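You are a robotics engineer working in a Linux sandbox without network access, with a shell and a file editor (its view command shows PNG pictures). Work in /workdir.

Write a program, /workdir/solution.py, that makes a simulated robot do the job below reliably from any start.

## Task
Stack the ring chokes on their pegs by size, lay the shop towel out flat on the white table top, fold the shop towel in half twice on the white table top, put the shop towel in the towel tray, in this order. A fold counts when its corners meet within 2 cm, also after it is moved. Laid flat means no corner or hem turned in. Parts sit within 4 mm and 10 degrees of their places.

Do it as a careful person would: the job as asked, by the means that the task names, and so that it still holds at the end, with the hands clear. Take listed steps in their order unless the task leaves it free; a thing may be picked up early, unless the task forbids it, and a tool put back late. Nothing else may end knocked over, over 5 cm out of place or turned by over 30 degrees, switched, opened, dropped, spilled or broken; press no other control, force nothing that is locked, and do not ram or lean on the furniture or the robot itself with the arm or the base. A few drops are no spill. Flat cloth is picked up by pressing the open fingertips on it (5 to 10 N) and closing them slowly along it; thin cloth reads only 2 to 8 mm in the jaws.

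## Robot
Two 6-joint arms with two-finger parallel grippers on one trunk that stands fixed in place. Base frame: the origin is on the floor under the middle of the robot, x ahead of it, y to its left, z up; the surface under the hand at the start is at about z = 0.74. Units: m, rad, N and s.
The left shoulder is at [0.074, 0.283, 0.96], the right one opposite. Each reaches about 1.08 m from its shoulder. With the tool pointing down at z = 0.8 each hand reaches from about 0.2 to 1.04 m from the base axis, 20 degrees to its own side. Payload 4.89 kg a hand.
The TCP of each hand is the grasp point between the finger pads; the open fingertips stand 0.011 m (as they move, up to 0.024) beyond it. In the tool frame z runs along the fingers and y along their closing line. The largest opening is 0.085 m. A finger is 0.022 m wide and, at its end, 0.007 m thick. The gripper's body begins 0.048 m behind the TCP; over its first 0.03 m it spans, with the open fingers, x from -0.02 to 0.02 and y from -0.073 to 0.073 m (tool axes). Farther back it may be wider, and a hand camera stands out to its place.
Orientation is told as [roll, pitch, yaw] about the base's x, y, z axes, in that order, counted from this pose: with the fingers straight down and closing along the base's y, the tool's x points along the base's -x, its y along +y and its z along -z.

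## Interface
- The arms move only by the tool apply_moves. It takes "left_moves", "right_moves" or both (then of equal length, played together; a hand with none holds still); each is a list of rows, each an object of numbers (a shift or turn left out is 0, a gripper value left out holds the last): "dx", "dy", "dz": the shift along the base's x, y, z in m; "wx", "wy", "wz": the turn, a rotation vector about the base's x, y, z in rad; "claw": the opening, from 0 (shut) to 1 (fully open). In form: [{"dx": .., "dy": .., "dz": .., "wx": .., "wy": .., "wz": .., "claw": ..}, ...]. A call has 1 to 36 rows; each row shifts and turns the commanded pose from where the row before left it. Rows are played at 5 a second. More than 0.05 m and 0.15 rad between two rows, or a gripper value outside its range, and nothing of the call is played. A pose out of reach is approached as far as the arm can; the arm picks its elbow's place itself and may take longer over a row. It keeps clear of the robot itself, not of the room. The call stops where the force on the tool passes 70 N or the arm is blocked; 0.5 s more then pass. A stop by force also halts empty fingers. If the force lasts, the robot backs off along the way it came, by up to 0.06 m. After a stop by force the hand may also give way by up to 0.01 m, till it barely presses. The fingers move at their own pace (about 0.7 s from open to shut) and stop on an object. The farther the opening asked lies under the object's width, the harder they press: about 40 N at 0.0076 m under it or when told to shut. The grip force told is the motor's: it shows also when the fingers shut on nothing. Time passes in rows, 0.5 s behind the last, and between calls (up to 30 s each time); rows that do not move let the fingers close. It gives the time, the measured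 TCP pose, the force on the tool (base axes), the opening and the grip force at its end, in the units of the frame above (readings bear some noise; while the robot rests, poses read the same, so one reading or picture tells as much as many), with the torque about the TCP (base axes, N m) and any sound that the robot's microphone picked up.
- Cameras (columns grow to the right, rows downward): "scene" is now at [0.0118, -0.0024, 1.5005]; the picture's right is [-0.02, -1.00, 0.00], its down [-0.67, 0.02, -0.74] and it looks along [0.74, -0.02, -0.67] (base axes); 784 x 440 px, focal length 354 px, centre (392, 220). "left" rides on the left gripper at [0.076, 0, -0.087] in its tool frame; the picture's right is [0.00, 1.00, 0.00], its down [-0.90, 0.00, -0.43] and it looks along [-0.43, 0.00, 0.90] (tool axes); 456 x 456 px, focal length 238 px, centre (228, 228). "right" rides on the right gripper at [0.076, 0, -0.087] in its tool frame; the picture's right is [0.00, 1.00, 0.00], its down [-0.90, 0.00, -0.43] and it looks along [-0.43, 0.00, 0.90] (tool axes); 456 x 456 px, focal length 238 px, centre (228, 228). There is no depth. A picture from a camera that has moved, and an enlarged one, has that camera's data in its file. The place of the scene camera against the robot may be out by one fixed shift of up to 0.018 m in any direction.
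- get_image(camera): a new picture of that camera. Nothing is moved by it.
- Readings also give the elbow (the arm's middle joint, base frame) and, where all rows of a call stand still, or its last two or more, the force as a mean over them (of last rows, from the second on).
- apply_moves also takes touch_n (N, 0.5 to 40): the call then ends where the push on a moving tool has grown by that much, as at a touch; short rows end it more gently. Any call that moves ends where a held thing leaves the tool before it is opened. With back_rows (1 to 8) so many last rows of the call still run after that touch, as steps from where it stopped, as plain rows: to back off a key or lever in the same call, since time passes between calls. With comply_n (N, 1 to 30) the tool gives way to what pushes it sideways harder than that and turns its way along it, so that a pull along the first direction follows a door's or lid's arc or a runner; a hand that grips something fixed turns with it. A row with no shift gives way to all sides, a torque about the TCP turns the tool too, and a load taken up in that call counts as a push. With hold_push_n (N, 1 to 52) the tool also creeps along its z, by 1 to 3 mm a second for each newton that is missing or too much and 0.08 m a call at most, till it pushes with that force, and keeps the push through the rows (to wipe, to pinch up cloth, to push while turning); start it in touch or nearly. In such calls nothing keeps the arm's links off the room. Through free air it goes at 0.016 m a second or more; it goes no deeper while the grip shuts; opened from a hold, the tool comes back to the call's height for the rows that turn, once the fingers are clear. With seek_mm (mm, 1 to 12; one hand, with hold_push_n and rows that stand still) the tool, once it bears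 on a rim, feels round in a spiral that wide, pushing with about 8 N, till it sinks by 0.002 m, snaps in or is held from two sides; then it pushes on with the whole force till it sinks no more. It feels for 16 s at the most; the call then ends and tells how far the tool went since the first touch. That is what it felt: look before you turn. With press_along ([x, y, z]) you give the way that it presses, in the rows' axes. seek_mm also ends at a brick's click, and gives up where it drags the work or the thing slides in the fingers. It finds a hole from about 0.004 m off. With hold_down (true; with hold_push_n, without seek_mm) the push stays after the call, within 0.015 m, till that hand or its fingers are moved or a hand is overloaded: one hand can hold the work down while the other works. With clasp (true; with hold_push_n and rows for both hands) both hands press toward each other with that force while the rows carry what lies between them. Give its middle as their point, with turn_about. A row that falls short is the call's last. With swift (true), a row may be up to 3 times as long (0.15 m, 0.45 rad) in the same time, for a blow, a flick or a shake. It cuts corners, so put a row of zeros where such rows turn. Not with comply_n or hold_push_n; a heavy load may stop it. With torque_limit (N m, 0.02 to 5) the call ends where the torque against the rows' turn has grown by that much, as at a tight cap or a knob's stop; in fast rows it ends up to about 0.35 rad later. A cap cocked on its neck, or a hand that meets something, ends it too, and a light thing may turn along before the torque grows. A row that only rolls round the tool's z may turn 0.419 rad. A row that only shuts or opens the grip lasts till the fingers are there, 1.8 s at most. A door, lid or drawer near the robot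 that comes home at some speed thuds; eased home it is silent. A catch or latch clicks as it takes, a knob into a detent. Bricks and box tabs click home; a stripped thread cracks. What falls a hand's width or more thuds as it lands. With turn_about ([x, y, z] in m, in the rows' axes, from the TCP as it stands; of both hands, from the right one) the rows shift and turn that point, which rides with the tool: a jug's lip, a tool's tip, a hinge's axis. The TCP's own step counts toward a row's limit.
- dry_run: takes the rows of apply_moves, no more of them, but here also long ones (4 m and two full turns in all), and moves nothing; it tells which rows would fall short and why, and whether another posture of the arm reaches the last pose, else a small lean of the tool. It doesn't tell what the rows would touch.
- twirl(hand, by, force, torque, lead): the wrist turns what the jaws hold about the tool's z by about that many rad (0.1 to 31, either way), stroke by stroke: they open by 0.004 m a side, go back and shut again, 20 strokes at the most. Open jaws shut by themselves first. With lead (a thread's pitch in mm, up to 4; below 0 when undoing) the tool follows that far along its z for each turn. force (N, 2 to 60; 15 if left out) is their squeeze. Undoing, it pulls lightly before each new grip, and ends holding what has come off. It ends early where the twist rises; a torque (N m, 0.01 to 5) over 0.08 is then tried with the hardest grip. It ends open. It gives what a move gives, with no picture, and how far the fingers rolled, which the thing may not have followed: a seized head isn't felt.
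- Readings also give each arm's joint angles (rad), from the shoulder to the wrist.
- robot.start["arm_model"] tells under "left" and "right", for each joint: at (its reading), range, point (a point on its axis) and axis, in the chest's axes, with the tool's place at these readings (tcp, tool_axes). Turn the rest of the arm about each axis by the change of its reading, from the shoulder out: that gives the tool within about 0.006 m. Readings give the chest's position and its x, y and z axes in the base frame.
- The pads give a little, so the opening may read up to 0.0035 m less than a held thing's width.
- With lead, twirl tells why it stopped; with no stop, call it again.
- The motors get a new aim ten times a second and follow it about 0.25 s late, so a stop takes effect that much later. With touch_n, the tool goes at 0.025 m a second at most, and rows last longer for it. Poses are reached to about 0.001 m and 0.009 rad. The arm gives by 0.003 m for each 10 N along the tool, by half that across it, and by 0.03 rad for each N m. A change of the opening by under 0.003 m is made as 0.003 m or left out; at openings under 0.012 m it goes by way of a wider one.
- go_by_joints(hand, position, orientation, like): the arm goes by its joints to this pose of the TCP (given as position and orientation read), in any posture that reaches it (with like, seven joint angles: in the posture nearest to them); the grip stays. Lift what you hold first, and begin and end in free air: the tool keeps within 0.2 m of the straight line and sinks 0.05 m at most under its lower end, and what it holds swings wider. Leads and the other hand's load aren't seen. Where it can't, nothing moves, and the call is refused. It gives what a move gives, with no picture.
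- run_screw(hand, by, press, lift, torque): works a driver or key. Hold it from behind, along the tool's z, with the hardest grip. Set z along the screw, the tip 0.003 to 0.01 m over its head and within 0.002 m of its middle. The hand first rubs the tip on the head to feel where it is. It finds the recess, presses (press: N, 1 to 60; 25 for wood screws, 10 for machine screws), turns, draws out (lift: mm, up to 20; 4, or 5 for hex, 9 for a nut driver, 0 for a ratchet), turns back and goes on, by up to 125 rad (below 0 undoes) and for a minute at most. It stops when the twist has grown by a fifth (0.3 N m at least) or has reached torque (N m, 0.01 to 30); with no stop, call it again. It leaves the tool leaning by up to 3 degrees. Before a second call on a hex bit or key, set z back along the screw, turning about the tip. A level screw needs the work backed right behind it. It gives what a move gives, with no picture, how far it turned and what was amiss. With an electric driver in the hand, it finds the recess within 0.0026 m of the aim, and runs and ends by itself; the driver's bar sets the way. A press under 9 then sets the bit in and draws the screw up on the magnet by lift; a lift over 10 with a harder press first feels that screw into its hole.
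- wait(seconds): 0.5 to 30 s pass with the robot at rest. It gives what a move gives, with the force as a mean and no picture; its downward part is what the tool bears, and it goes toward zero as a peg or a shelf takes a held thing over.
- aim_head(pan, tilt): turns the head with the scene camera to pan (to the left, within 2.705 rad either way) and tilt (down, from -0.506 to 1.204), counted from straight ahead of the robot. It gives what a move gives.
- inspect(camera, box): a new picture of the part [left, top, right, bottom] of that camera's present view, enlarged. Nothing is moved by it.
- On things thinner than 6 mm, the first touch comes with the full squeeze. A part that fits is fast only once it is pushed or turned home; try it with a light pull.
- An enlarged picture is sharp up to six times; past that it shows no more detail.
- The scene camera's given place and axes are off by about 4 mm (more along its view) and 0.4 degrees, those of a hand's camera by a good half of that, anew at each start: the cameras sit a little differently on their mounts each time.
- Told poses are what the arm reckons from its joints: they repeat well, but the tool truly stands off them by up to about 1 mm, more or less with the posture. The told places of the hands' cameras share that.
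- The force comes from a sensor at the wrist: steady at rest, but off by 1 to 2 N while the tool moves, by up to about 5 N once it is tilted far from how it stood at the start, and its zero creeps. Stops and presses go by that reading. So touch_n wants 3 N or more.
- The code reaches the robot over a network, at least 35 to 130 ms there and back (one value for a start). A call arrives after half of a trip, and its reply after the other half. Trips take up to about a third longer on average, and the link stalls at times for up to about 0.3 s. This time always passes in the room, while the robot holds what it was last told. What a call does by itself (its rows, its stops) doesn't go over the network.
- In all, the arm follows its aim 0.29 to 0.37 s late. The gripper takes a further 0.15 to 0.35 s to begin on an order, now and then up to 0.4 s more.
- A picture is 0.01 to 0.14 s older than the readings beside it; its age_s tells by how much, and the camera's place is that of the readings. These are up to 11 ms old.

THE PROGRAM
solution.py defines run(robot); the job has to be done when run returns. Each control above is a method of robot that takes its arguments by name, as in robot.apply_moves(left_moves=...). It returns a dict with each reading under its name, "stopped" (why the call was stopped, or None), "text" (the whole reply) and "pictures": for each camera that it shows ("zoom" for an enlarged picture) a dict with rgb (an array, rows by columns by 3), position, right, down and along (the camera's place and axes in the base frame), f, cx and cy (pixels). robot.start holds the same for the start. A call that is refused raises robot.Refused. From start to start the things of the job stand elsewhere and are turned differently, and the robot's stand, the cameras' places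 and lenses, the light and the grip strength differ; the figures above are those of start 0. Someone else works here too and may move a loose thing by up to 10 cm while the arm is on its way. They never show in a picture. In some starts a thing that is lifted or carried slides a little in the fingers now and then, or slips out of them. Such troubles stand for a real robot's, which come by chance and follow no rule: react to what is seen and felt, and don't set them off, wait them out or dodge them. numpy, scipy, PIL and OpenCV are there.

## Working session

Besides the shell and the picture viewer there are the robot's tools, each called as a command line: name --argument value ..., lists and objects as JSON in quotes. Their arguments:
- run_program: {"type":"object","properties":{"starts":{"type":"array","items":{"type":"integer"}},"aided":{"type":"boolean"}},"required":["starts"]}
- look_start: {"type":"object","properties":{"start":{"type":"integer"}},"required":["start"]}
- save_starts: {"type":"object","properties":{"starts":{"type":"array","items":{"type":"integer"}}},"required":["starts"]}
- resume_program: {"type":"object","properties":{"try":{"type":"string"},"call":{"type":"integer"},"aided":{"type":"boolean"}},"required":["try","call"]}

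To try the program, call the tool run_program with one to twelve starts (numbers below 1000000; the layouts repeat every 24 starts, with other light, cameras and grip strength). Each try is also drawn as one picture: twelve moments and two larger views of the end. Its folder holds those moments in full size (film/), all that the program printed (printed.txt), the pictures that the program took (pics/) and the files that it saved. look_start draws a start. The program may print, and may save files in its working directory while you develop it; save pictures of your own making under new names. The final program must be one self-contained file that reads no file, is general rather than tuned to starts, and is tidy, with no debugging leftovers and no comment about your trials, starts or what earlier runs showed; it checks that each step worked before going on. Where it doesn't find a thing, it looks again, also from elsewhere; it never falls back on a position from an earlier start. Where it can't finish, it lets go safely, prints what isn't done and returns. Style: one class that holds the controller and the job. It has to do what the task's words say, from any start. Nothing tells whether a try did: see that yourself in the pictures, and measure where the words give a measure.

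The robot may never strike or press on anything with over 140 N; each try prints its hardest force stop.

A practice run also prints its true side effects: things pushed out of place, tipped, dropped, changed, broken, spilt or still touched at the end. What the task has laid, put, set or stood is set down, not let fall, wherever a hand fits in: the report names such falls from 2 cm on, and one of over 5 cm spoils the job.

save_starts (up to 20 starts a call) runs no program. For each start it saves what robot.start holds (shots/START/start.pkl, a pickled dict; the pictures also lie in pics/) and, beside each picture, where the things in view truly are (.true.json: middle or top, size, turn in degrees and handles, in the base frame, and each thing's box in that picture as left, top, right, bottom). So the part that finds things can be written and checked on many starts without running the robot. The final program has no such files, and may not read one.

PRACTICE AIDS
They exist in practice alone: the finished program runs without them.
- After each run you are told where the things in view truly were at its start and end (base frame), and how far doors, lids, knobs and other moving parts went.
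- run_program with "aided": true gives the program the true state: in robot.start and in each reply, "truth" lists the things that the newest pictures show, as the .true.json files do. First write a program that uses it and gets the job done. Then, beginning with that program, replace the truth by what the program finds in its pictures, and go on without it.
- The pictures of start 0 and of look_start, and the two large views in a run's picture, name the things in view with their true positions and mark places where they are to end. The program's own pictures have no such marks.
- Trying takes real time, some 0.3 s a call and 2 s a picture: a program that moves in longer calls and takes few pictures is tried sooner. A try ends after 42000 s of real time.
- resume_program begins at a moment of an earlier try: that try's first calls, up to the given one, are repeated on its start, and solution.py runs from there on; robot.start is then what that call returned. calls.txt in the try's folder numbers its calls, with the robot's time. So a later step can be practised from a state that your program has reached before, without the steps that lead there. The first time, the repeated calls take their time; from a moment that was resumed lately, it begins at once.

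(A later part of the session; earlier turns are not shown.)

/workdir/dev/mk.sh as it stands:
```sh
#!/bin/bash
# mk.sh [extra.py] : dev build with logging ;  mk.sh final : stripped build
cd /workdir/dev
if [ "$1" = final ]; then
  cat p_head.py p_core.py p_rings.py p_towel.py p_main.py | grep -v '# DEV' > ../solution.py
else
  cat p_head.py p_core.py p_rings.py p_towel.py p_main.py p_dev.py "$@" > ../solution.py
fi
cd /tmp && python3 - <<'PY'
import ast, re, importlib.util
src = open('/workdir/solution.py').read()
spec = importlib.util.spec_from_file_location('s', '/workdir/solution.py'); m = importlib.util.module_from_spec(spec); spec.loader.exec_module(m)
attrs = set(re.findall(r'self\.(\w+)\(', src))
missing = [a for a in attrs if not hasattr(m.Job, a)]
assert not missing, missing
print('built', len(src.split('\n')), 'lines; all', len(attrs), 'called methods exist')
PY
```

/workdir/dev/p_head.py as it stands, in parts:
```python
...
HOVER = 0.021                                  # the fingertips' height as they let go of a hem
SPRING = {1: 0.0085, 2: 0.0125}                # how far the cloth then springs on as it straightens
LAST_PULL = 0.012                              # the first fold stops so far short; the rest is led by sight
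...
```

View /workdir/dev/v.png

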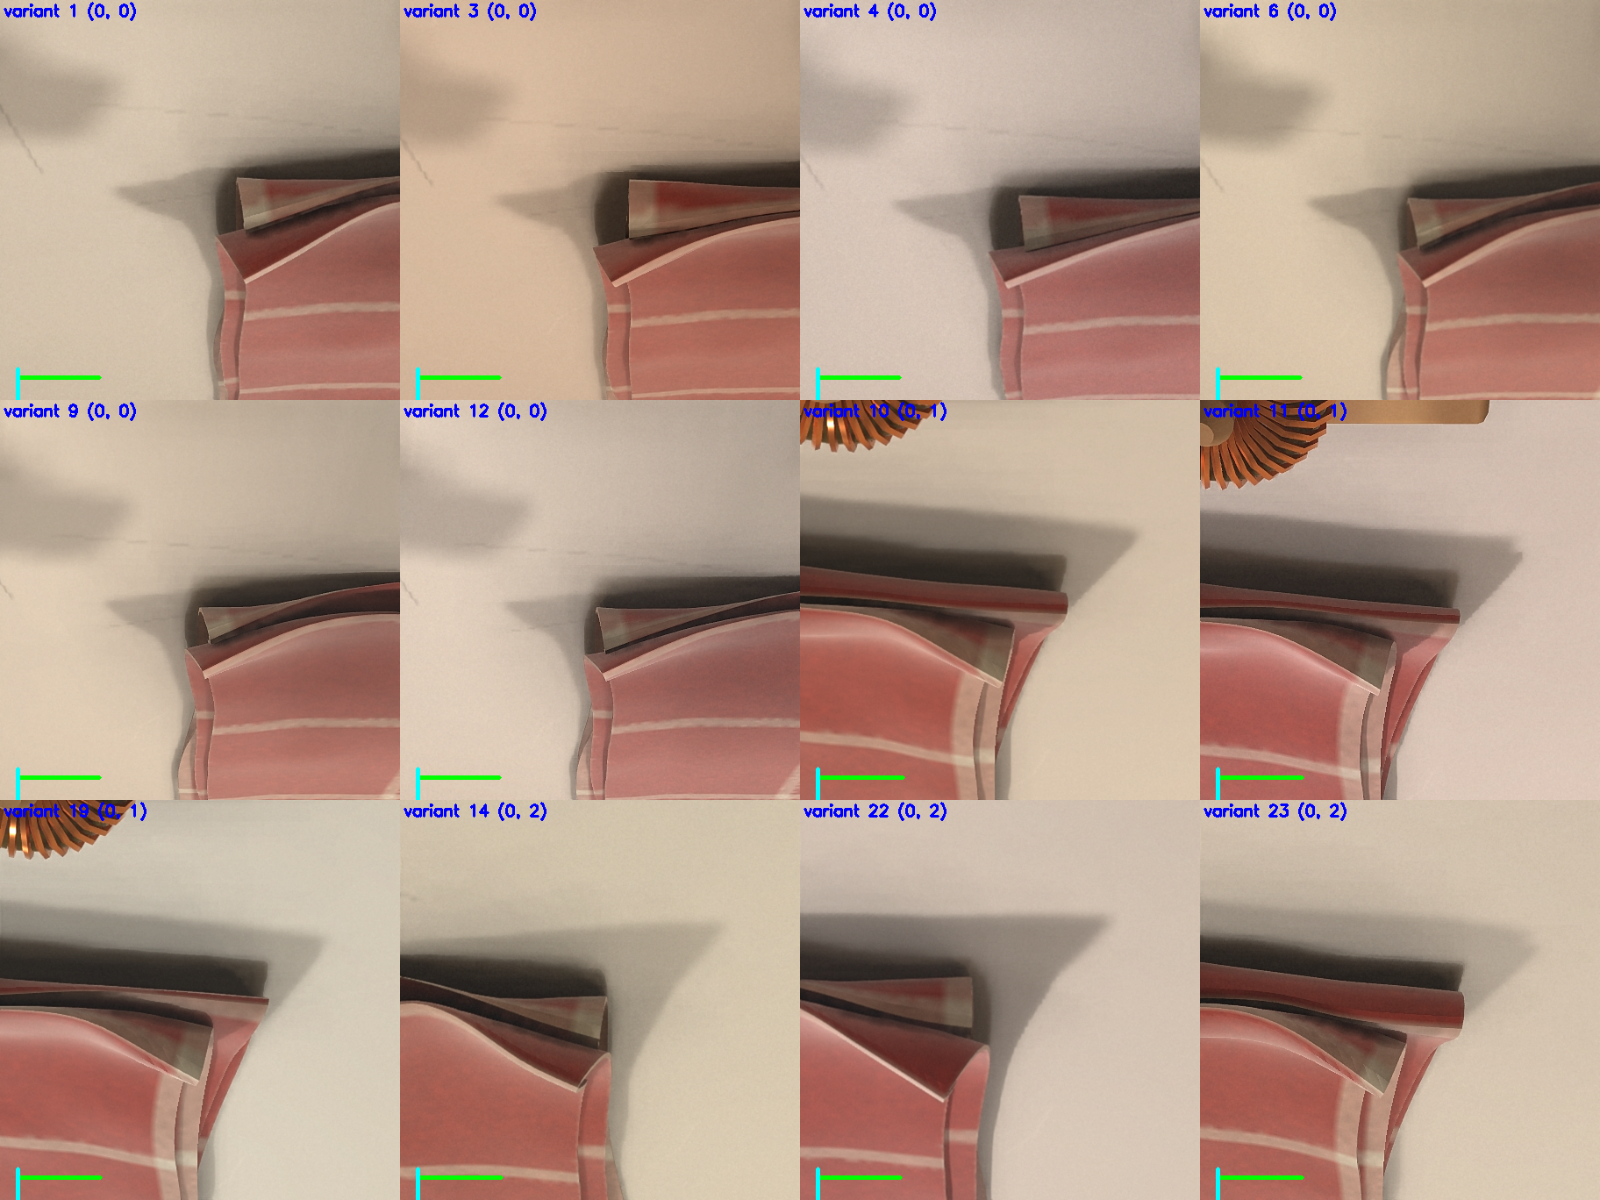

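View /workdir/dev/v2.png

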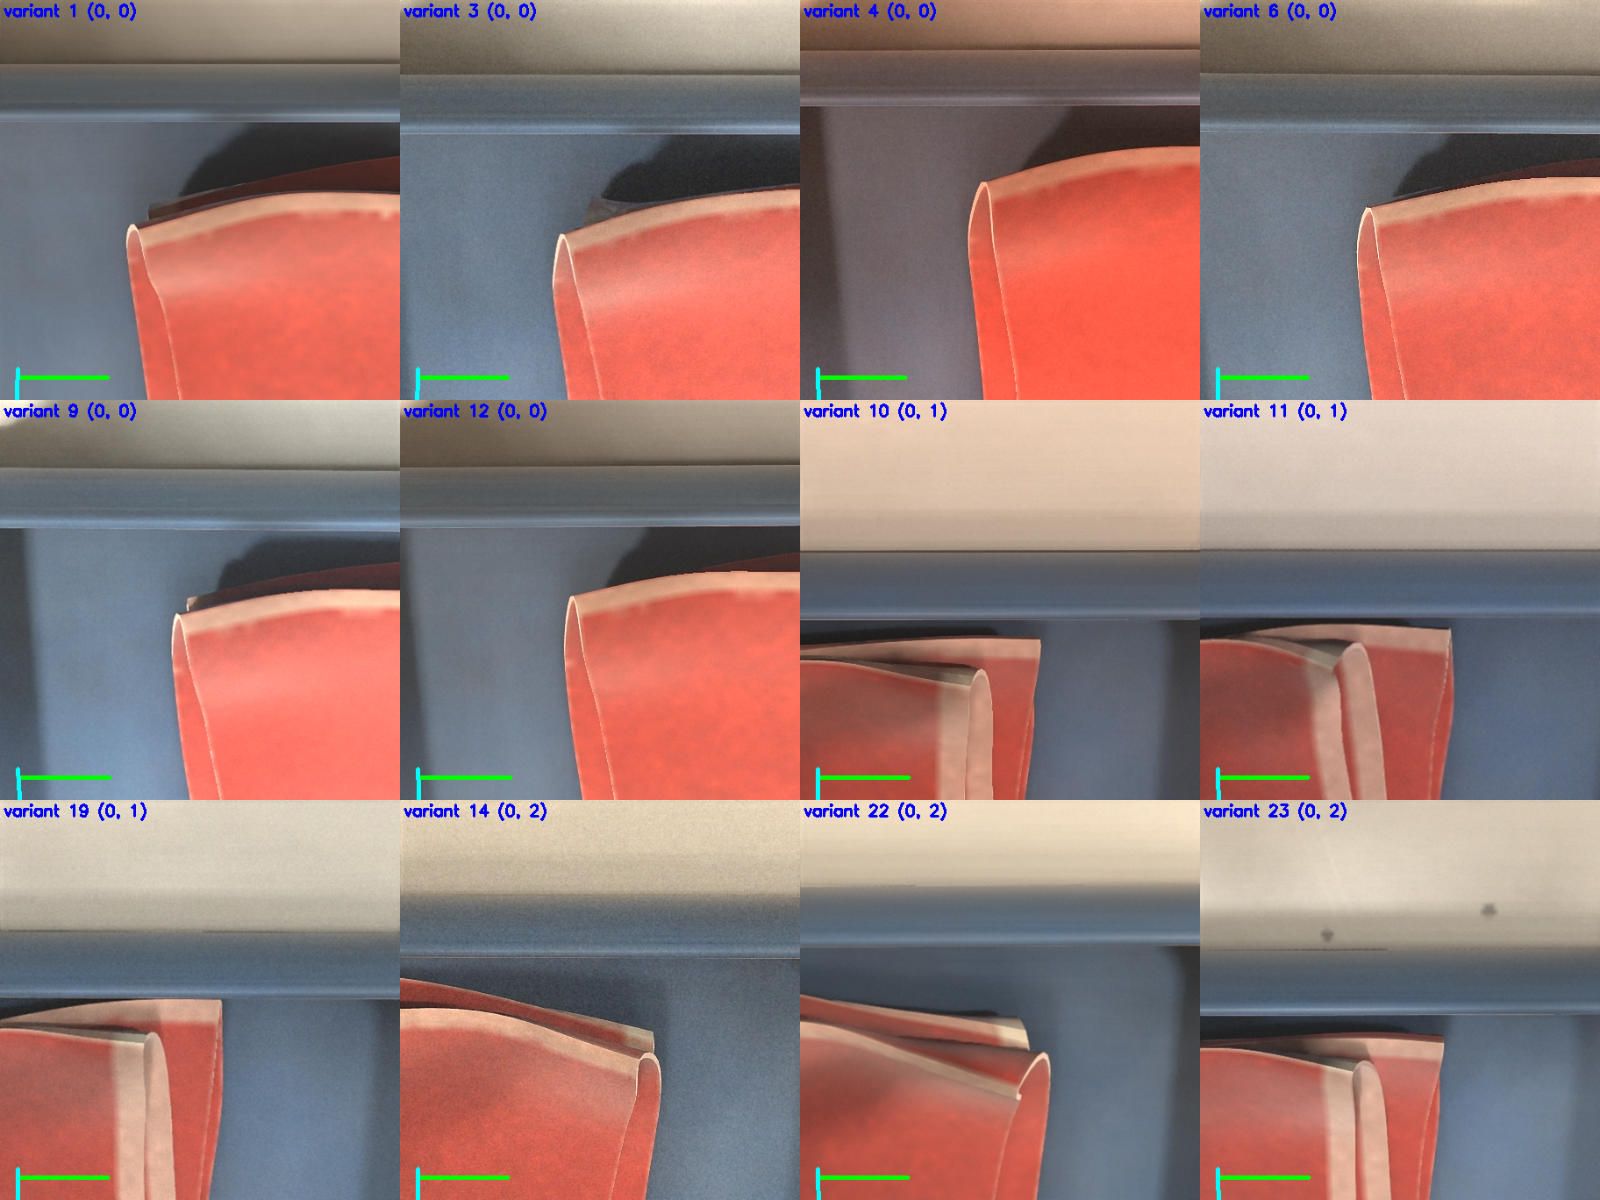

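```bash
cd /workdir; sed -i 's/SPRING = {1: 0.0085, 2: 0.0125}  /SPRING = {1: 0.0085, 2: 0.009}   /' dev/p_head.py; grep -n "^SPRING" dev/p_head.py; bash dev/mk.sh final; n=$(grep -n "^class Job" solution.py | cut -d: -f1); m=$(grep -n "seeing the towel" solution.py | cut -d: -f1); echo $n $m; sed -n "$((n-3)),$((n+290))p" solution.py
```

```text
41:SPRING = {1: 0.0085, 2: 0.009}                 # how far the cloth then springs on as it straightens
built 1406 lines; all 90 called methods exist
238 885
    return max(0.0, -inside)


class Job:
    def __init__(self, robot):
        self.robot = robot
        self.now = robot.start
        self.table_z = TABLE_HEIGHT
        self.table = None                      # (near, right) and (far, left) corner of the top
        self.mount = {camera: np.zeros(6) for camera in HANDS + ("scene",)}
        self.white = {}
        self.scene = robot.start["pictures"]["scene"]
        self.hand_view = {hand: self.camera_in_tool(hand) for hand in HANDS}
        self.overview = None
        self.pegs = None
        self.board = None
        self.tray = None
        self.edge = self.felt_edge = None      # the table's near edge, as seen and as felt
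        self.towel_spot = None
        self.hem_end = 0                       # in the second fold the hems lie left (0) or right (1)
        self.bow = 0.0                         # how far the long hems bulge towards the side that falls short

    # ---------------------------------------------------------------- moving

    def pose(self, hand):
        turn = Rotation.from_euler("xyz", self.now[f"{hand}_orientation"])
        axis = turn.apply([0, 0, -1])
        lean = axis[:2] * np.arccos(np.clip(-axis[2], -1, 1)) / max(np.hypot(*axis[:2]), 1e-9)
        yaw = (turn_of(np.r_[0, 0, 0, 0, lean]).inv() * turn).as_rotvec()[2]
        return np.r_[self.now[f"{hand}_position"], yaw, lean]

    def tip(self, hand):
        return self.pose(hand)[:3] + TIP * finger_axis(self.pose(hand))

    def opening(self, hand):
        return self.now[f"{hand}_gripper_width"]

    def force(self, hand):
        return np.array(self.now[f"{hand}_force"])

    def play(self, rows, **options):
        """Play rows for one or both hands; returns why they were stopped, or None."""
        for first in range(0, max(map(len, rows.values())), 36):
            calls = {f"{hand}_moves": part[first:first + 36] for hand, part in rows.items()}
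            self.now = self.robot.apply_moves(**calls, **options)
            if self.now["stopped"]:
                return self.now["stopped"]
        return None

    def move(self, paths, step=0.048, opening=None, gradually=False, rest=1, **options):
        """Lead the hands together through their poses; returns why they were stopped, or None."""
        legs = {hand: np.vstack([self.pose(hand), path]) for hand, path in paths.items()}
        spans = np.array([np.diff(leg, axis=0) for leg in legs.values()])
        turns = np.abs(spans[..., 3]) + np.linalg.norm(spans[..., 4:], axis=-1)
        needed = np.maximum(np.linalg.norm(spans[..., :3], axis=-1) / step, turns / 0.145)
        marks = np.r_[0, np.cumsum(np.maximum(np.ceil(needed.max(axis=0)), 1))]
        rows = {}
        for hand, leg in legs.items():
            poses = np.array([np.interp(np.arange(marks[-1] + 1), marks, part) for part in leg.T]).T
            shifts = [np.r_[b[:3] - a[:3], (turn_of(b) * turn_of(a).inv()).as_rotvec()]
                      for a, b in zip(poses, poses[1:])] + [np.zeros(6)] * rest
            rows[hand] = [dict(zip(ROW_KEYS, map(float, shift))) for shift in shifts]
            if opening is not None:
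                widths = np.linspace(self.opening(hand), opening, len(poses) if gradually else 2)[1:]
                for row, width in zip(rows[hand], widths):
                    row["claw"] = float(np.clip(width / FULL_OPENING, 0, 1))
        return self.play(rows, **options)

    def follow(self, paths, **options):
        """Like move, but it goes on where the robot reports that cloth has left a hand."""
        hand = next(iter(paths))
        for _ in range(4):
            leg = np.vstack([self.pose(hand), paths[hand]])
            stopped = self.move(paths, **options)
            if "left the tool" not in (stopped or ""):
                break
            leg = (leg - self.pose(hand)) * (1, 1, 1, 0.1, 0, 0)
            away = np.linalg.norm(leg, axis=1)
            done = (away[:-1] + away[1:] - np.linalg.norm(np.diff(leg, axis=0), axis=1)).argmin()
            paths = {name: path[done:] for name, path in paths.items()}
        return stopped

    def grip(self, hands, opening):
        return self.play({hand: [{"claw": min(1.0, opening / FULL_OPENING)}] for hand in hands})

    def shifted(self, hand, shift):
        return self.pose(hand) + np.r_[shift, 0, 0, 0]

    def settle_at(self, hand, pose):
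        """Bring the hand exactly to a pose that it is already close to."""
        for _ in range(3):
            if gap(self.pose(hand)[:3], pose[:3]) < 0.0004:
                break
            self.move({hand: [pose]})

    def spare_reach(self, hand, pose):
        """How much farther the arm could stretch at a pose; below zero it is out of reach."""
        model = self.robot.start["arm_model"][hand]
        points, normal = np.array(model["point"]), unit(model["axis"][1])
        links = np.diff(points[[1, 3, 4]], axis=0)
        arm = np.linalg.norm(links - np.outer(links @ normal, normal), axis=1).sum()
        sideways = (points[5] - points[0]) @ normal
        axis = finger_axis(pose)
        wrist = pose[:3] - (points[5][2] - model["tcp"][2]) * axis
        wrist = wrist - self.robot.start["chest position"] - points[0]
        plane = bearing(wrist) - np.arcsin(sideways / np.hypot(*wrist[:2]))
        normal = np.r_[left_of(heading(plane)), 0]
        wrist = wrist - sideways * normal - gap(points[6][:2], points[5][:2]) * unit(np.cross(axis, normal))
        return arm - 0.003 - np.linalg.norm(wrist)

    def outward(self, hand, point):
        return unit(np.asarray(point)[:2] - self.robot.start["arm_model"][hand]["point"][0][:2])

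    def within_reach(self, hand, pose, direction=None):
        """The pose, leaned about the fingertips just enough to be reached; None if it can't be."""
        pose = np.asarray(pose, float)
        tip = pose[:3] + TIP * finger_axis(pose)
        direction = self.outward(hand, tip) if direction is None else direction
        for angle in np.arange(0, 0.9, 0.03):
            leaned = pose_at(tip, pose[3], pose[4:] + angle * direction)
            if self.spare_reach(hand, leaned) > 0:
                return leaned
        return None

    def travel(self, goals, opening=None, height=0.10):
        """Go to poses by way of a safe height of the fingertips over the table."""
        paths = {}
        for hand, goal in goals.items():
            ends = np.array([self.pose(hand), goal], float)
            ends[:, 2] = np.maximum(ends[:, 2], self.table_z + height + TIP)
            ends = [self.within_reach(hand, end) for end in ends]
            if any(end is None for end in ends):
                raise RuntimeError(f"{np.round(goal[:3], 2)} is out of the {hand} hand's reach")
            paths[hand] = ends + [goal]
        return self.move(paths, opening=opening)

    def park(self, hands=HANDS):
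        away = {hand: np.r_[PARK[hand], self.pose(hand)[3], 0, 0]
                for hand in hands if gap(self.pose(hand)[:3], PARK[hand]) > 0.02}
        if away:
            self.travel(away)

    # ---------------------------------------------------------------- looking

    def camera_in_tool(self, hand):
        told = self.robot.start["pictures"][hand]
        back = Rotation.from_euler("xyz", self.robot.start[f"{hand}_orientation"]).inv()
        return SimpleNamespace(
            position=back.apply(told["position"] - np.array(self.robot.start[f"{hand}_position"])),
            axes=back.apply([told["right"], told["down"], told["along"]]),
            f=told["f"], centre=np.array([told["cx"], told["cy"]]), shape=told["rgb"].shape)

    @staticmethod
    def mounted(told, mount):
        """A picture's camera, corrected by a shift and a turn in its own axes."""
        axes = np.array([told["right"], told["down"], told["along"]])
        return SimpleNamespace(position=told["position"] + mount[:3] @ axes,
                               axes=Rotation.from_rotvec(mount[3:]).as_matrix() @ axes,
                               f=told["f"], centre=np.array([told["cx"], told["cy"]]), told=told)

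    def develop(self, camera, told):
        """A picture with its corrected camera and its (red, yellow, light) relative to the table."""
        pic = self.mounted(told, self.mount[camera])
        logs = np.log(told["rgb"].astype(np.float32) + 4)
        colours = np.dstack([logs[..., 0] - logs[..., 1], logs[..., 1] - logs[..., 2], logs.max(axis=2)])
        colours = cv2.GaussianBlur(colours, (0, 0), 1.0)
        pixels = np.stack(np.meshgrid(*(np.arange(0, n, 3) for n in colours.shape[1::-1])), -1)
        spots = on_level(pic, pixels, self.table_z)[..., :2]
        low, high = self.table if self.table is not None else ((0.6, -0.5), (1.1, 0.5))
        seen = colours[::3, ::3][((spots > low) & (spots < high)).all(axis=-1)]
        white = self.white.get(camera, np.array([0.1, 0.1, 4.7]))
        near = np.hypot(*(seen[:, :2] - white[:2]).T) < (0.05 if camera in self.white else 0.2)
        seen = seen[near & (seen[:, 2] > white[2] - 0.6)]
        if len(seen) > 1000:
            counts, reds, yellows = np.histogram2d(seen[:, 0], seen[:, 1], bins=24)
            i, j = np.unravel_index(ndimage.gaussian_filter(counts, 1).argmax(), counts.shape)
            white = np.median(seen[np.hypot(seen[:, 0] - reds[i], seen[:, 1] - yellows[j]) < 0.04], axis=0)
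            self.white[camera] = white
        pic.colours = colours - white.astype(np.float32)
        return pic

    def look(self, camera, points):
        """An enlarged picture of the part of a camera's view that holds some points."""
        if camera == "scene":
            lens, shape = self.mounted(self.scene, self.mount[camera]), self.scene["rgb"].shape
        else:
            fixed, pose = self.hand_view[camera], self.pose(camera)
            lens = SimpleNamespace(position=pose[:3] + turn_of(pose).apply(fixed.position), f=fixed.f,
                                   axes=turn_of(pose).apply(fixed.axes), centre=fixed.centre)
            shape = fixed.shape
        pixels, size = project(lens, points), np.array(shape[1::-1])
        span = size * np.clip((np.ptp(pixels, axis=0) / size).max(), 1 / 6, 1)
        corner = np.clip((pixels.min(axis=0) + pixels.max(axis=0) - span) / 2, 0, size - span)
        reply = self.robot.inspect(camera=camera, box=[int(v) for v in np.r_[corner, corner + span]])
        return self.develop(camera, reply["pictures"]["zoom"])

    def look_around(self, camera, middle, half, z=None):
        corners = np.asarray(middle)[:2] + half * np.array([[1, 1], [1, -1], [-1, 1], [-1, -1]])
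        return self.look(camera, np.c_[corners, np.full(4, self.table_z if z is None else z)])

    def find_table(self, pic):
        view = top_view(pic, (0.9, 0), (0.6, 1.1), self.table_z, 0.004)
        towel = morph(is_red(view.colours), cv2.MORPH_DILATE, 3)
        parts = blobs(morph(is_table(view.colours, 0.035) | towel, cv2.MORPH_OPEN, 4), 5000)
        if not parts:
            return None
        top = morph(parts[0], cv2.MORPH_CLOSE, 8)
        bounds = []
        for axis in (0, 1):
            values = np.ma.array(view.xy[..., axis], mask=~top)
            bounds.append([np.percentile(values.min(axis=axis).compressed(), 35),
                           np.percentile(values.max(axis=axis).compressed(), 65)])
        return np.array(bounds).T

    def face_table(self):
        """Turn the head to the table and find the edges of its top."""
        self.park()
        for pan in (0.0, -0.4, 0.4):
            self.now = self.robot.aim_head(pan=pan, tilt=0.75)
            self.now = self.robot.wait(seconds=0.5)
            self.scene = self.robot.get_image(camera="scene")["pictures"]["scene"]
            self.table = self.find_table(self.develop("scene", self.scene))
            if self.table is not None:
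                return
        raise RuntimeError("the white table top was not found")

    def survey(self):
        """With the hands out of the way, a top view of the whole table."""
        self.park()
        middle, half = self.table.mean(axis=0), np.ptp(self.table, axis=0) / 2
        pic = self.look_around("scene", middle, half)
        self.overview = self.table_view(pic, middle, half, self.table_z + 0.008, 0.002)
        return pic

    def table_view(self, pic, middle, half, z, cell):
        """A top view in which all that lies beyond the table's edges is blank."""
        view = top_view(pic, middle, half, z, cell)
        below = on_level(pic, project(pic, np.dstack([view.xy, np.full(view.xy.shape[:2], z)])), self.table_z)
        inside = (below[..., :2] > self.table[0] + 0.004) & (below[..., :2] < self.table[1] - 0.004)
        view.colours[~inside.all(axis=-1)] = np.nan
        return view

    def free_spot(self, hand, near, radius):
        """The bare spot of the table nearest to a point that the hand reaches with ease."""
        view = self.overview
        room = ndimage.distance_transform_edt(np.pad(is_table(view.colours), 1))[1:-1, 1:-1] * view.cell
        spots, room = view.xy[::4, ::4].reshape(-1, 2), room[::4, ::4].ravel()
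        cost = np.linalg.norm(spots - near[:2], axis=1) + 30 * np.maximum(radius - room, 0)
        for spot in spots[np.argsort(cost)]:
            beside_pegs = self.pegs and min(gap(spot, peg.xy) for peg in self.pegs) < 0.11
            if not beside_pegs and self.spare_reach(hand, np.r_[spot, self.table_z + 0.15, 0, 0, 0]) > 0.02:
                return spot
        raise RuntimeError("there is no free spot on the table")

    def feel_table(self, near):
        spot = self.free_spot("left", near, 0.06)
        self.travel({"left": pose_at(np.r_[spot, self.table_z + 0.03], 0)}, opening=0.02)
        if not self.move({"left": [self.shifted("left", (0, 0, -0.06))]}, step=0.004, touch_n=4):
            raise RuntimeError("the table was not felt where it was seen")
        self.table_z = self.pose("left")[2] - tip_length(self.opening("left")) + 0.0003

    # ---------------------------------------------------------------- finding chokes and pegs

    @staticmethod
    def choke_outline(pic, centre, size):
        """The pixels of the outer outline of a level choke."""
        tube = CHOKE_HEIGHT[size] / 2
        out = np.c_[heading(np.linspace(0, 2 * np.pi, 48, endpoint=False)).T, np.zeros(48)]
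        core = centre + (CHOKE_RADIUS[size] - tube) * out
        sight = core - pic.position
        slope = np.arctan2((sight * out).sum(axis=1), -sight[:, 2])
        return project(pic, core + tube * (np.cos(slope)[:, None] * out + np.outer(np.sin(slope), [0, 0, 1])))

    def fit_choke(self, pic, centre, size, search=0.006):
        """Shift a level choke till its outline lies on the edge of its colour in a picture."""
        centre = np.array(centre, float)
        scale = pic.f / ((centre - pic.position) @ pic.axes[2])
        tinted = morph(pic.colours[..., 0] + pic.colours[..., 1] > 0.34, cv2.MORPH_CLOSE, max(1, 0.0012 * scale))
        for reach in np.maximum((search, search / 2, 0.002), 2.5 / scale):
            outline = self.choke_outline(pic, centre, size)
            normals = (np.roll(outline, 1, axis=0) - np.roll(outline, -1, axis=0))[:, ::-1] * (1, -1)
            normals /= np.linalg.norm(normals, axis=1, keepdims=True)
            normals *= np.sign((normals[0] * (outline[0] - outline.mean(axis=0))).sum())
            steps = np.linspace(-reach, reach, 25) * scale
            profile = read(tinted, outline[:, None] + normals[:, None] * steps[:, None])
            profile = np.maximum.accumulate(profile[:, ::-1], axis=1)
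            good = (profile[:, 0] < 0.2) & (profile[:, -1] > 0.8)
            if good.sum() < 10:
                return SimpleNamespace(centre=centre, size=size, quality=0.0)
            offsets = (profile[good].mean(axis=1) - 0.5) * 2 * reach
            slopes = [((self.choke_outline(pic, centre + 1e-4 * axis, size) - outline) * normals).sum(axis=1)
                      for axis in np.eye(3)[:2]]
            design = np.c_[np.transpose(slopes)[good] / (1e-4 * scale), np.ones(good.sum())]
            weights = np.ones(len(offsets))
```

```bash
cd /workdir; n=$(grep -n "^class Job" solution.py | cut -d: -f1); m=$(grep -n "seeing the towel" solution.py | cut -d: -f1); sed -n "$((n+291)),$((m))p" solution.py; echo ......; cat dev/p_main.py
```

```text
            for _ in range(5):
                change = np.linalg.lstsq(np.vstack([design * weights[:, None], np.eye(3) * 0.3]),
                                         np.r_[offsets * weights, 0, 0, 0], rcond=None)[0]
                weights = 1 / np.hypot(1, (offsets - design @ change) / 0.0005)
            centre[:2] += change[:2]
        fitting = np.abs(offsets - design @ change) < max(0.0008, 0.7 / scale)
        return SimpleNamespace(centre=centre, size=size, swell=change[2],
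                               quality=fitting.sum() / len(outline) * (abs(change[2]) < 0.0022))

    def find_chokes(self, pic, view):
        """The chokes that lie loose in a top view. One that is partly hidden has a low quality."""
        copper = morph(morph(is_copper(view.colours), cv2.MORPH_CLOSE, 0.003 / view.cell),
                       cv2.MORPH_OPEN, 0.002 / view.cell)
        depth = ndimage.distance_transform_edt(ndimage.binary_fill_holes(copper)) * view.cell
        chokes = []
        while depth.max() > 0.0055:
            spot = view.xy[np.unravel_index(ndimage.gaussian_filter(depth, 1).argmax(), depth.shape)]
            fits = [self.fit_choke(pic, np.r_[spot, self.table_z + height / 2], size)
                    for size, height in enumerate(CHOKE_HEIGHT)]
            choke = max(fits, key=lambda fit: fit.quality)
            if choke.quality < 0.3:
                choke.centre[:2] = spot
            depth[np.linalg.norm(view.xy - spot, axis=-1) < CHOKE_RADIUS[choke.size] + 0.008] = 0
            if not self.on_peg(pic, choke.centre):
                chokes.append(choke)
        return chokes

    def on_peg(self, pic, point):
        """Whether a point of a picture is in line with one of the pegs."""
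        heights = np.linspace(self.table_z + BOARD_THICKNESS, self.table_z + 0.075, 12)
        line = on_level(pic, project(pic, point), heights[:, None])[:, :2]
        return any(np.linalg.norm(line - peg.xy, axis=1).min() < CHOKE_RADIUS[size]
                   for size, peg in enumerate(self.pegs or []))

    def calibrate(self, scene_pic):
        """Correct the places of the head's and the left hand's camera from their pictures of the same chokes."""
        chokes = [choke for choke in self.find_chokes(scene_pic, self.overview) if choke.quality > 0.4]
        if len(chokes) < 3:
            return
        spots = np.array([choke.centre for choke in chokes])
        middle = spots[:, :2].mean(axis=0)
        pics = [scene_pic]
        for shift, height, yaw in CALIBRATION_VIEWS:
            goal = self.within_reach("left", np.r_[middle + shift, self.table_z + height, yaw, 0, 0])
            self.travel({"left": goal}, opening=FULL_OPENING)
            pics.append(self.look("left", spots))
        sightings = []
        for number, pic in enumerate(pics):
            view = self.table_view(pic, middle, 0.3, self.table_z + 0.008, 0.0015)
            for found in self.find_chokes(pic, view):
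                index = np.linalg.norm(spots - found.centre, axis=1).argmin()
                if found.quality > 0.6 and found.size == chokes[index].size and gap(found.centre, spots[index]) < 0.04:
                    sightings.append((number, project(pic, found.centre), index))
        # Unknown are the mounts of both cameras, the arm's small error in each view and the chokes' places.
        spread = np.repeat((0.009, 0.006, 0.002, 0.004, 0.0005, 0.05), (3, 3, 3, 3, 3 * len(CALIBRATION_VIEWS), 2 * len(spots)))

        def misfit(scaled):
            scene, left, arm, shifts = np.split(scaled * spread, (6, 12, -2 * len(spots)))
            mounts = [scene] + [left + np.r_[error, 0, 0, 0] for error in arm.reshape(-1, 3)]
            lenses = [self.mounted(pic.told, mount) for pic, mount in zip(pics, mounts)]
            places = spots[:, :2] + shifts.reshape(-1, 2)
            errors = [on_level(lenses[number], pixel, spots[index, 2])[:2] - places[index] for number, pixel, index in sightings]
            return np.r_[scaled, np.ravel(errors) / 0.00045]

        solved = optimize.least_squares(misfit, np.zeros(len(spread)), loss="soft_l1").x * spread
        self.mount.update(scene=solved[:6], left=solved[6:12])

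    def find_board(self, pic):
        """The peg board's middle and rough pegs, from the tips that stand out against the table."""
        view = self.table_view(pic, self.table.mean(axis=0), np.ptp(self.table, axis=0) / 2,
                               self.table_z + BOARD_THICKNESS, 0.001)
        parts = blobs(morph(is_wood(view.colours), cv2.MORPH_CLOSE, 2), 8000)
        if not parts:
            return None
        wood = ndimage.binary_fill_holes(parts[0])
        body = morph(wood, cv2.MORPH_OPEN, 18)
        corners = cv2.boxPoints(cv2.minAreaRect(view.xy[body].astype(np.float32))).astype(float)
        along = unit(max(corners[1] - corners[0], corners[2] - corners[1], key=np.linalg.norm))
        across = left_of(along) * np.sign(left_of(along) @ (corners[0] - pic.position[:2]))
        middle = corners.mean(axis=0)
        tips = wood & ((view.xy - middle) @ across > ((corners - middle) @ across).max() + 0.002)
        sight = middle - pic.position[:2]
        middle = middle + across * BOARD_THICKNESS / 2 * (sight @ across) / (pic.position[2] - self.table_z)
        pegs = []
        for tip in blobs(tips, 15)[:3]:
            sight = unit(view.xy[tip].mean(axis=0) - pic.position[:2])
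            xy = pic.position[:2] + sight * ((middle - pic.position[:2]) @ across) / (sight @ across)
            pegs.append(SimpleNamespace(xy=xy, radius=np.ptp(view.xy[tip] @ left_of(sight)) / 2, count=0))
        if len(pegs) < 3:
            return None
        half = np.abs((corners - middle) @ np.transpose([across, left_of(across)])).mean(axis=0)
        return SimpleNamespace(middle=middle, across=across, half=half), sorted(pegs, key=lambda peg: peg.radius)

    def sight_peg(self, pic, peg):
        """A peg's tip against the table: the upright plane it stands in, its radius and its top."""
        sight, cell = unit(peg.xy - pic.position[:2]), 0.00025
        sides, heights = np.arange(-140, 141) * cell, self.table_z + np.arange(120, 420) * cell
        points = np.zeros((len(heights), len(sides), 3))
        points[..., :2], points[..., 2] = peg.xy + np.outer(sides, left_of(sight)), heights[:, None]
        colours = read(pic.colours, project(pic, points))
        wood, bare = colours[..., 1] > 0.16, is_table(colours, 0.1)
        runs, _ = ndimage.label(wood, [[0, 0, 0], [1, 1, 1], [0, 0, 0]])
        slices = np.array([(heights[row.start], sides[run].mean(), (run.stop - run.start) * cell / 2)
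                           for row, run in ndimage.find_objects(runs)
                           if 8 < run.stop - run.start < 110 and 12 <= run.start and run.stop < len(sides) - 12
                           and bare[row, run.start - 12:run.start - 8].all() and bare[row, run.stop + 8:run.stop + 12].all()
                           and abs(sides[run].mean()) < 0.02 and not is_copper(colours[row, run]).all()])
        if len(slices) < 24:
            return None
        slices = slices[np.abs(slices[:, 1] - np.median(slices[:, 1])) < 0.002]
        end = slices[:, 0].max(initial=0)
        slices = slices[slices[:, 0] > end - 0.025]
        if len(slices) < 24:
            return None
        radius = np.percentile(slices[:, 2], 70)
        side = np.median(slices[np.abs(slices[:, 2] - radius) < 0.001, 1])
        if not bare[np.abs(heights - end - 0.003).argmin(), np.abs(sides - side).argmin()]:
            return None
        xy = peg.xy + side * left_of(sight)
        top = end - radius * (pic.position[2] - end) / gap(xy, pic.position[:2])
        return SimpleNamespace(normal=left_of(sight), xy=xy, radius=radius, top=top)

    def find_pegs(self):
        """Find the board from afar, then each peg from several sides; the thinnest comes first."""
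        found = self.find_board(self.survey())
        if found:
            found = self.find_board(self.look_around("scene", found[0].middle, 0.16)) or found
        for y in np.linspace(self.table[1, 1] - 0.2, self.table[0, 1] + 0.2, 4):
            if not found:
                hand = "left" if y > -0.1 else "right"
                self.park()
                self.travel({hand: pose_at((self.table[0, 0] + 0.1, y, self.table_z + 0.2), 0, (0.4, 0))})
                found = self.find_board(self.look_around(hand, (self.table[:, 0].mean(), y), 0.3))
        if not found:
            raise RuntimeError("the peg board was not found")
        self.park(["right"])
        self.board, pegs = found
        for peg in pegs:
            self.measure_peg(peg)
        self.pegs = sorted(pegs, key=lambda peg: peg.radius)

    def measure_peg(self, peg):
        pics = []
        for angle in (0.6, 0.0, -0.6, -0.3, 0.3, 0.8, -0.8):
            yaw = bearing(self.board.across) + angle
            pose = np.r_[peg.xy - 0.075 * heading(yaw), self.table_z + 0.14, yaw, 0.6 * heading(yaw)]
            self.travel({"left": pose}, opening=FULL_OPENING)
            pics.append(self.look_around("left", peg.xy, 0.05, self.table_z + 0.05))
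            if len(pics) >= 3 and self.place_peg(peg, pics):
                return
        raise RuntimeError("the pegs could not be measured")

    def place_peg(self, peg, pics):
        for _ in range(2):
            seen = [sighting for sighting in (self.sight_peg(pic, peg) for pic in pics) if sighting]
            normals = np.array([sighting.normal for sighting in seen])
            if len(seen) < 3 or np.linalg.svd(normals)[1].min() < 0.4:
                return False
            offsets = np.array([sighting.normal @ sighting.xy for sighting in seen])
            peg.xy = np.linalg.lstsq(normals, offsets, rcond=None)[0]
            peg.radius = np.median([sighting.radius for sighting in seen])
            peg.top = np.median([sighting.top for sighting in seen])
        return np.median(np.abs(normals @ peg.xy - offsets)) < 0.001

    # ---------------------------------------------------------------- stacking

    def room_for_fingers(self, choke, yaw, others, from_cloth):
        """The least gap between the hand, open around a choke, and what stands near it."""
        def spots(widths, depths):
            return np.array([choke.centre[:2] + side * width * left_of(heading(yaw)) + depth * heading(yaw)
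                             for side in (-1, 1) for width in widths for depth in depths])

        tips = spots(CHOKE_RADIUS[choke.size] + np.array([0.002, 0.009, 0.017]), (-0.011, 0, 0.011))
        body = np.vstack([spots((0, 0.035, 0.073), (-0.02, 0.02)), spots((0.02,), (-0.06, -0.09))])
        over_board = (tips - self.board.middle) @ np.transpose([self.board.across, left_of(self.board.across)])
        gaps = [(np.abs(over_board) - self.board.half).max(axis=1).min(),
                cell_values(self.overview, from_cloth, tips).min()]
        gaps += [np.linalg.norm(tips - other.centre[:2], axis=1).min() - CHOKE_RADIUS[other.size] for other in others]
        gaps += [np.linalg.norm(body - peg.xy, axis=1).min() - (CHOKE_RADIUS[size] if peg.count else peg.radius)
                 for size, peg in enumerate(self.pegs)]
        return min(gaps)

    def grasp_pose(self, centre, size, yaw):
        """The pose whose pads shut on a choke's middle, leaned about the closing line if it is far."""
        beyond = tip_length(2 * CHOKE_RADIUS[size]) - CHOKE_HEIGHT[size] / 2 + 0.0015
        away = heading(yaw) * np.sign(heading(yaw) @ self.outward("left", centre))
        for angle in np.arange(0, 0.8, 0.04):
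            pose = pose_at(centre, yaw, angle * away, beyond - 0.011 * np.tan(angle))
            if self.spare_reach("left", pose + (0, 0, 0.03, 0, 0, 0)) > 0.002:
                return pose
        return None

    def plan_grasp(self, choke, others):
        """The best way to take a choke, with the room that it leaves the fingers."""
        from_cloth = ndimage.distance_transform_edt(~cloth_mask(self.overview)) * self.overview.cell - 0.004
        plans = []
        for yaw in np.radians(np.arange(-120, 121, 10)):
            pose = self.grasp_pose(choke.centre, choke.size, yaw)
            if pose is not None:
                room = self.room_for_fingers(choke, yaw, others, from_cloth)
                cost = 0.02 * np.hypot(*pose[4:]) + 0.0005 * abs(yaw - np.pi / 2) - min(room, 0.012)
                plans.append(SimpleNamespace(choke=choke, pose=pose, room=room, cost=cost))
        return min(plans, key=lambda plan: plan.cost, default=None)

    def pick_choke(self, plan):
        """Look at a choke from close by and take it; returns its middle in the hand's axes, or None."""
        size, centre = plan.choke.size, plan.choke.centre
        width = 2 * CHOKE_RADIUS[size]
        self.travel({"left": self.within_reach("left", plan.pose + (0, 0, 0.085, 0, 0, 0))},
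                    opening=width + np.clip(2 * plan.room + 0.004, 0.008, 0.016), height=0.085)
        seen = self.fit_choke(self.look_around("left", centre, 0.05), centre, size, search=0.008)
        if seen.quality < 0.35:
            return None
        pose = plan.pose + np.r_[seen.centre - centre, 0, 0, 0]
        self.move({"left": [pose + (0, 0, 0.028, 0, 0, 0)]})
        self.settle_at("left", pose + (0, 0, 0.028, 0, 0, 0))
        self.move({"left": [pose]}, step=0.005, touch_n=5)
        if self.pose("left")[2] > pose[2] + 0.003:
            return None
        self.grip(["left"], 0)
        pose = self.pose("left")
        if abs(self.opening("left") - width) > 0.004:
            self.grip(["left"], width + 0.012)
            return None
        return turn_of(pose).inv().apply(seen.centre - pose[:3]) * (1, 0, 1)

    def holds_choke(self, size):
        return abs(self.opening("left") - 2 * CHOKE_RADIUS[size]) < 0.005

    @staticmethod
    def carrying(grasp, held, centre, yaw):
        """The pose with another yaw that has a held choke level at some place."""
        pose = np.r_[centre, yaw, Rotation.from_rotvec([0, 0, yaw - grasp[3]]).apply(np.r_[grasp[4:], 0])[:2]]
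        pose[:3] -= turn_of(pose).apply(held)
        return pose

    def set_choke_down(self, size, grasp, held):
        """Put a held choke on a free spot of the table, to be taken anew."""
        spot = self.free_spot("left", self.board.middle - 0.16 * self.board.across, 0.06)
        self.travel({"left": self.carrying(grasp, held, np.r_[spot, self.table_z + 0.04], grasp[3])})
        self.move({"left": [self.shifted("left", (0, 0, -0.05))]}, step=0.005, touch_n=4)
        self.grip(["left"], 2 * CHOKE_RADIUS[size] + 0.014)

    def thread_choke(self, size, over, held):
        """Lower a held choke from over its peg onto the stack; tells whether it came to rest there."""
        peg, height, off_hand = self.pegs[size], CHOKE_HEIGHT[size], turn_of(over).apply(held)[2]
        seat = self.table_z + BOARD_THICKNESS + (peg.count + 0.5) * height - off_hand
        for attempt in range(3):
            if attempt:
                self.play({"left": [{}, {}]}, hold_push_n=6, seek_mm=4, press_along=DOWN)
            if self.pose("left")[2] > seat + 0.001:
                self.move({"left": [self.shifted("left", (0, 0, seat - 0.004 - self.pose("left")[2]))]},
                          step=0.005, touch_n=4)
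            z = self.pose("left")[2]
            around_peg = z + off_hand < peg.top - 0.003
            if not self.holds_choke(size):
                peg.count += int(around_peg)
                return around_peg
            if z < seat + 0.003 or attempt and around_peg:
                peg.xy = peg.xy + np.clip((self.pose("left") - over)[:2] / 2, -0.001, 0.001)
                peg.count += 1 + max(0, round((z - seat) / height))
                return True
        return False

    def stack_choke(self, plan):
        """Take one choke to its peg; tells whether it is on."""
        size, peg = plan.choke.size, self.pegs[plan.choke.size]
        held = self.pick_choke(plan)
        if held is None:
            return False
        grasp = self.pose("left")
        clear = max(other.top for other in self.pegs) + CHOKE_HEIGHT[size] / 2 + 0.008
        yaws = bearing(self.board.across) + np.array([-1, 1]) * np.pi / 2
        yaw = min(yaws, key=lambda yaw: abs(yaw - grasp[3]))
        before = np.r_[peg.xy - 0.11 * self.board.across, clear]
        self.travel({"left": self.carrying(grasp, held, before, yaw)}, height=0.08)
        if not self.holds_choke(size):
            return False
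        over = self.carrying(grasp, held, np.r_[peg.xy, clear], yaw)
        if self.spare_reach("left", over) < 0 or np.hypot(*grasp[4:]) > 0.35:
            self.set_choke_down(size, grasp, held)
            return False
        self.move({"left": [over, over - (0, 0, clear - peg.top - CHOKE_HEIGHT[size] / 2 - 0.004, 0, 0, 0)]}, rest=2)
        self.settle_at("left", np.r_[over[:2], self.pose("left")[2], over[3:]])
        threaded = self.holds_choke(size) and self.thread_choke(size, over, held)
        kept = not threaded and self.holds_choke(size)
        if not kept:                           # jaws that have lost a choke shut on the peg
            self.grip(["left"], 2 * CHOKE_RADIUS[size] + 0.012)
        self.move({"left": [np.r_[self.pose("left")[:2], over[2:]]]})
        if kept and self.holds_choke(size):
            self.set_choke_down(size, grasp, held)
        return threaded

    def slide(self, spot, shift, above=0.0):
        """Press shut fingertips on what lies at a spot, if it is so high, and slide it along."""
        yaw = (bearing(shift) + np.pi) % np.pi - np.pi / 2
        poses = {hand: self.within_reach(hand, pose_at(np.r_[spot, self.table_z + 0.04], yaw)) for hand in HANDS}
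        hand = min(HANDS, key=lambda hand: np.inf if poses[hand] is None else np.hypot(*poses[hand][4:]))
        self.park([other for other in HANDS if other != hand])
        self.travel({hand: poses[hand]}, opening=0)
        self.move({hand: [self.shifted(hand, (0, 0, -0.045))]}, step=0.004, touch_n=4)
        if self.tip(hand)[2] > self.table_z + above - 0.002:
            self.move({hand: [self.shifted(hand, np.r_[shift, 0])]}, step=0.006, hold_push_n=4, press_along=DOWN)

    def free_choke(self, choke):
        """Draw the towel off a choke that it crowds, or slide a hemmed-in choke into the open."""
        view, spot = self.overview, choke.centre[:2]
        distance = np.linalg.norm(view.xy - spot, axis=-1)
        cloth = cloth_mask(view)
        if (cloth & (distance < CHOKE_RADIUS[choke.size] + 0.015)).any():
            depth = ndimage.distance_transform_edt(cloth) * (distance < 0.065)
            on_cloth = view.xy[np.unravel_index(depth.argmax(), depth.shape)]
            self.slide(on_cloth, 0.06 * unit(on_cloth - spot))
            return
        own = (distance < CHOKE_RADIUS[choke.size] + 0.012) & morph(is_copper(view.colours), cv2.MORPH_DILATE, 3)
        room = ndimage.distance_transform_edt(morph(is_table(view.colours, 0.1) | own, cv2.MORPH_CLOSE, 2))
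        way = max(heading(np.arange(0, 2 * np.pi, np.pi / 8)).T,
                  key=lambda way: cell_values(view, room, spot + np.outer((0.015, 0.03, 0.05), way)).sum())
        self.slide(spot, 0.05 * way, above=0.008)

    def loose_chokes(self):
        """The chokes off the pegs, as the head sees them or else a hand that looks behind the stacks."""
        chokes = self.find_chokes(self.survey(), self.overview)
        if chokes:
            return chokes
        behind = self.board.middle + 0.08 * self.board.across
        self.travel({"left": self.within_reach("left", np.r_[behind, self.table_z + 0.2, 0, 0, 0])},
                    opening=FULL_OPENING)
        pic = self.look_around("left", behind, 0.16)
        return self.find_chokes(pic, self.table_view(pic, behind, 0.16, self.table_z + 0.008, 0.002))

    def stack_chokes(self):
        """Stack loose chokes till no more are seen; tells whether none went missing on the way.

        Those that the stacks would hide go first.
        """
        known = 0
        for _ in range(16):
            chokes, stacked = self.loose_chokes(), sum(peg.count for peg in self.pegs)
            known = max(known, stacked + sum(choke.quality > 0.4 for choke in chokes))
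            if not chokes:
                return 0 < known == stacked
            while chokes:
                plans = [self.plan_grasp(choke, [other for other in chokes if other is not choke])
                         for choke in chokes if choke.quality > 0.4]
                plans = [plan for plan in plans if plan and plan.room > 0]
                if not plans:
                    self.free_choke(chokes[0])
                    break
                plan = min(plans, key=lambda plan: plan.cost - 0.05 * plan.pose[:2] @ self.board.across)
                chokes = [choke for choke in chokes if choke is not plan.choke]
                if not self.stack_choke(plan):
                    break
        raise RuntimeError("not all ring chokes are on their pegs")


    # ---------------------------------------------------------------- seeing the towel
......

    # ---------------------------------------------------------------- the job

    def release(self):
        """Lower what the hands may hold till it touches, let go of it and draw the hands back."""
        holding = [hand for hand in HANDS if self.opening(hand) > 0.0003 and self.now[f"{hand}_grasp_force"] > 5]
        if holding:
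            self.travel({hand: self.reaching(hand, pose_at(np.r_[np.maximum(self.tip(hand)[:2], self.table[0] + 0.1), self.table_z + 0.1],
                                                           self.pose(hand)[3])) for hand in holding})
            self.move({hand: [self.shifted(hand, (0, 0, -0.1))] for hand in holding}, step=0.005, touch_n=4)
            for hand in holding:
                self.grip([hand], self.opening(hand) + 0.015)
        self.park()

    def prepare(self):
        """Find the table, feel its height, correct the cameras and find the pegs."""
        self.face_table()
        self.survey()
        self.feel_table(self.table[0] + (0.13, 0.7 * np.ptp(self.table[:, 1])))
        self.calibrate(self.survey())
        table = self.find_table(self.develop("scene", self.scene))
        self.table = self.table if table is None else table
        self.find_pegs()

    def work(self):
        done = dict.fromkeys(STEPS, False)
        stacked, flat, folded, in_tray = STEPS
        try:
            self.prepare()
            done[stacked] = self.stack_chokes()
            self.mark("RINGS")  # DEV
            self.see_workplace()
            self.feel_edge()
            for _ in range(3):
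                self.lay_flat()
                done[flat] = True
                self.mark("FLAT")  # DEV
                done[folded] = self.fold_once() and self.fold_again()
                if done[folded]:
                    self.mark("FOLDED")  # DEV
                    done[in_tray] = self.put_in_tray()
                    break
        except (RuntimeError, ValueError, self.robot.Refused) as trouble:
            print(f"Stopped, as {trouble}.")
            try:
                self.release()
            except (RuntimeError, self.robot.Refused) as trouble:
                print(f"The hands could not be drawn back, as {trouble}.")
        undone = [step for step in STEPS if not done[step]]
        print(f"Not done: {'; '.join(undone)}." if undone else "The job is done.")


def run(robot):
    Job(robot).work()
```

```bash
cd /workdir; grep -n -i -E "DEV|truth|peek|open\(|pickle" solution.py; cp solution.py dev/final_r38.py; python3 -m pyflakes solution.py 2>&1 | head; md5sum solution.py
```

```text
395:    def develop(self, camera, told):
429:        return self.develop(camera, reply["pictures"]["zoom"])
456:            self.table = self.find_table(self.develop("scene", self.scene))
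1375:        table = self.find_table(self.develop("scene", self.scene))
python3.13: No module named pyflakes
c6e0e6a116c4fe92e7963bdec3514858  solution.py
```

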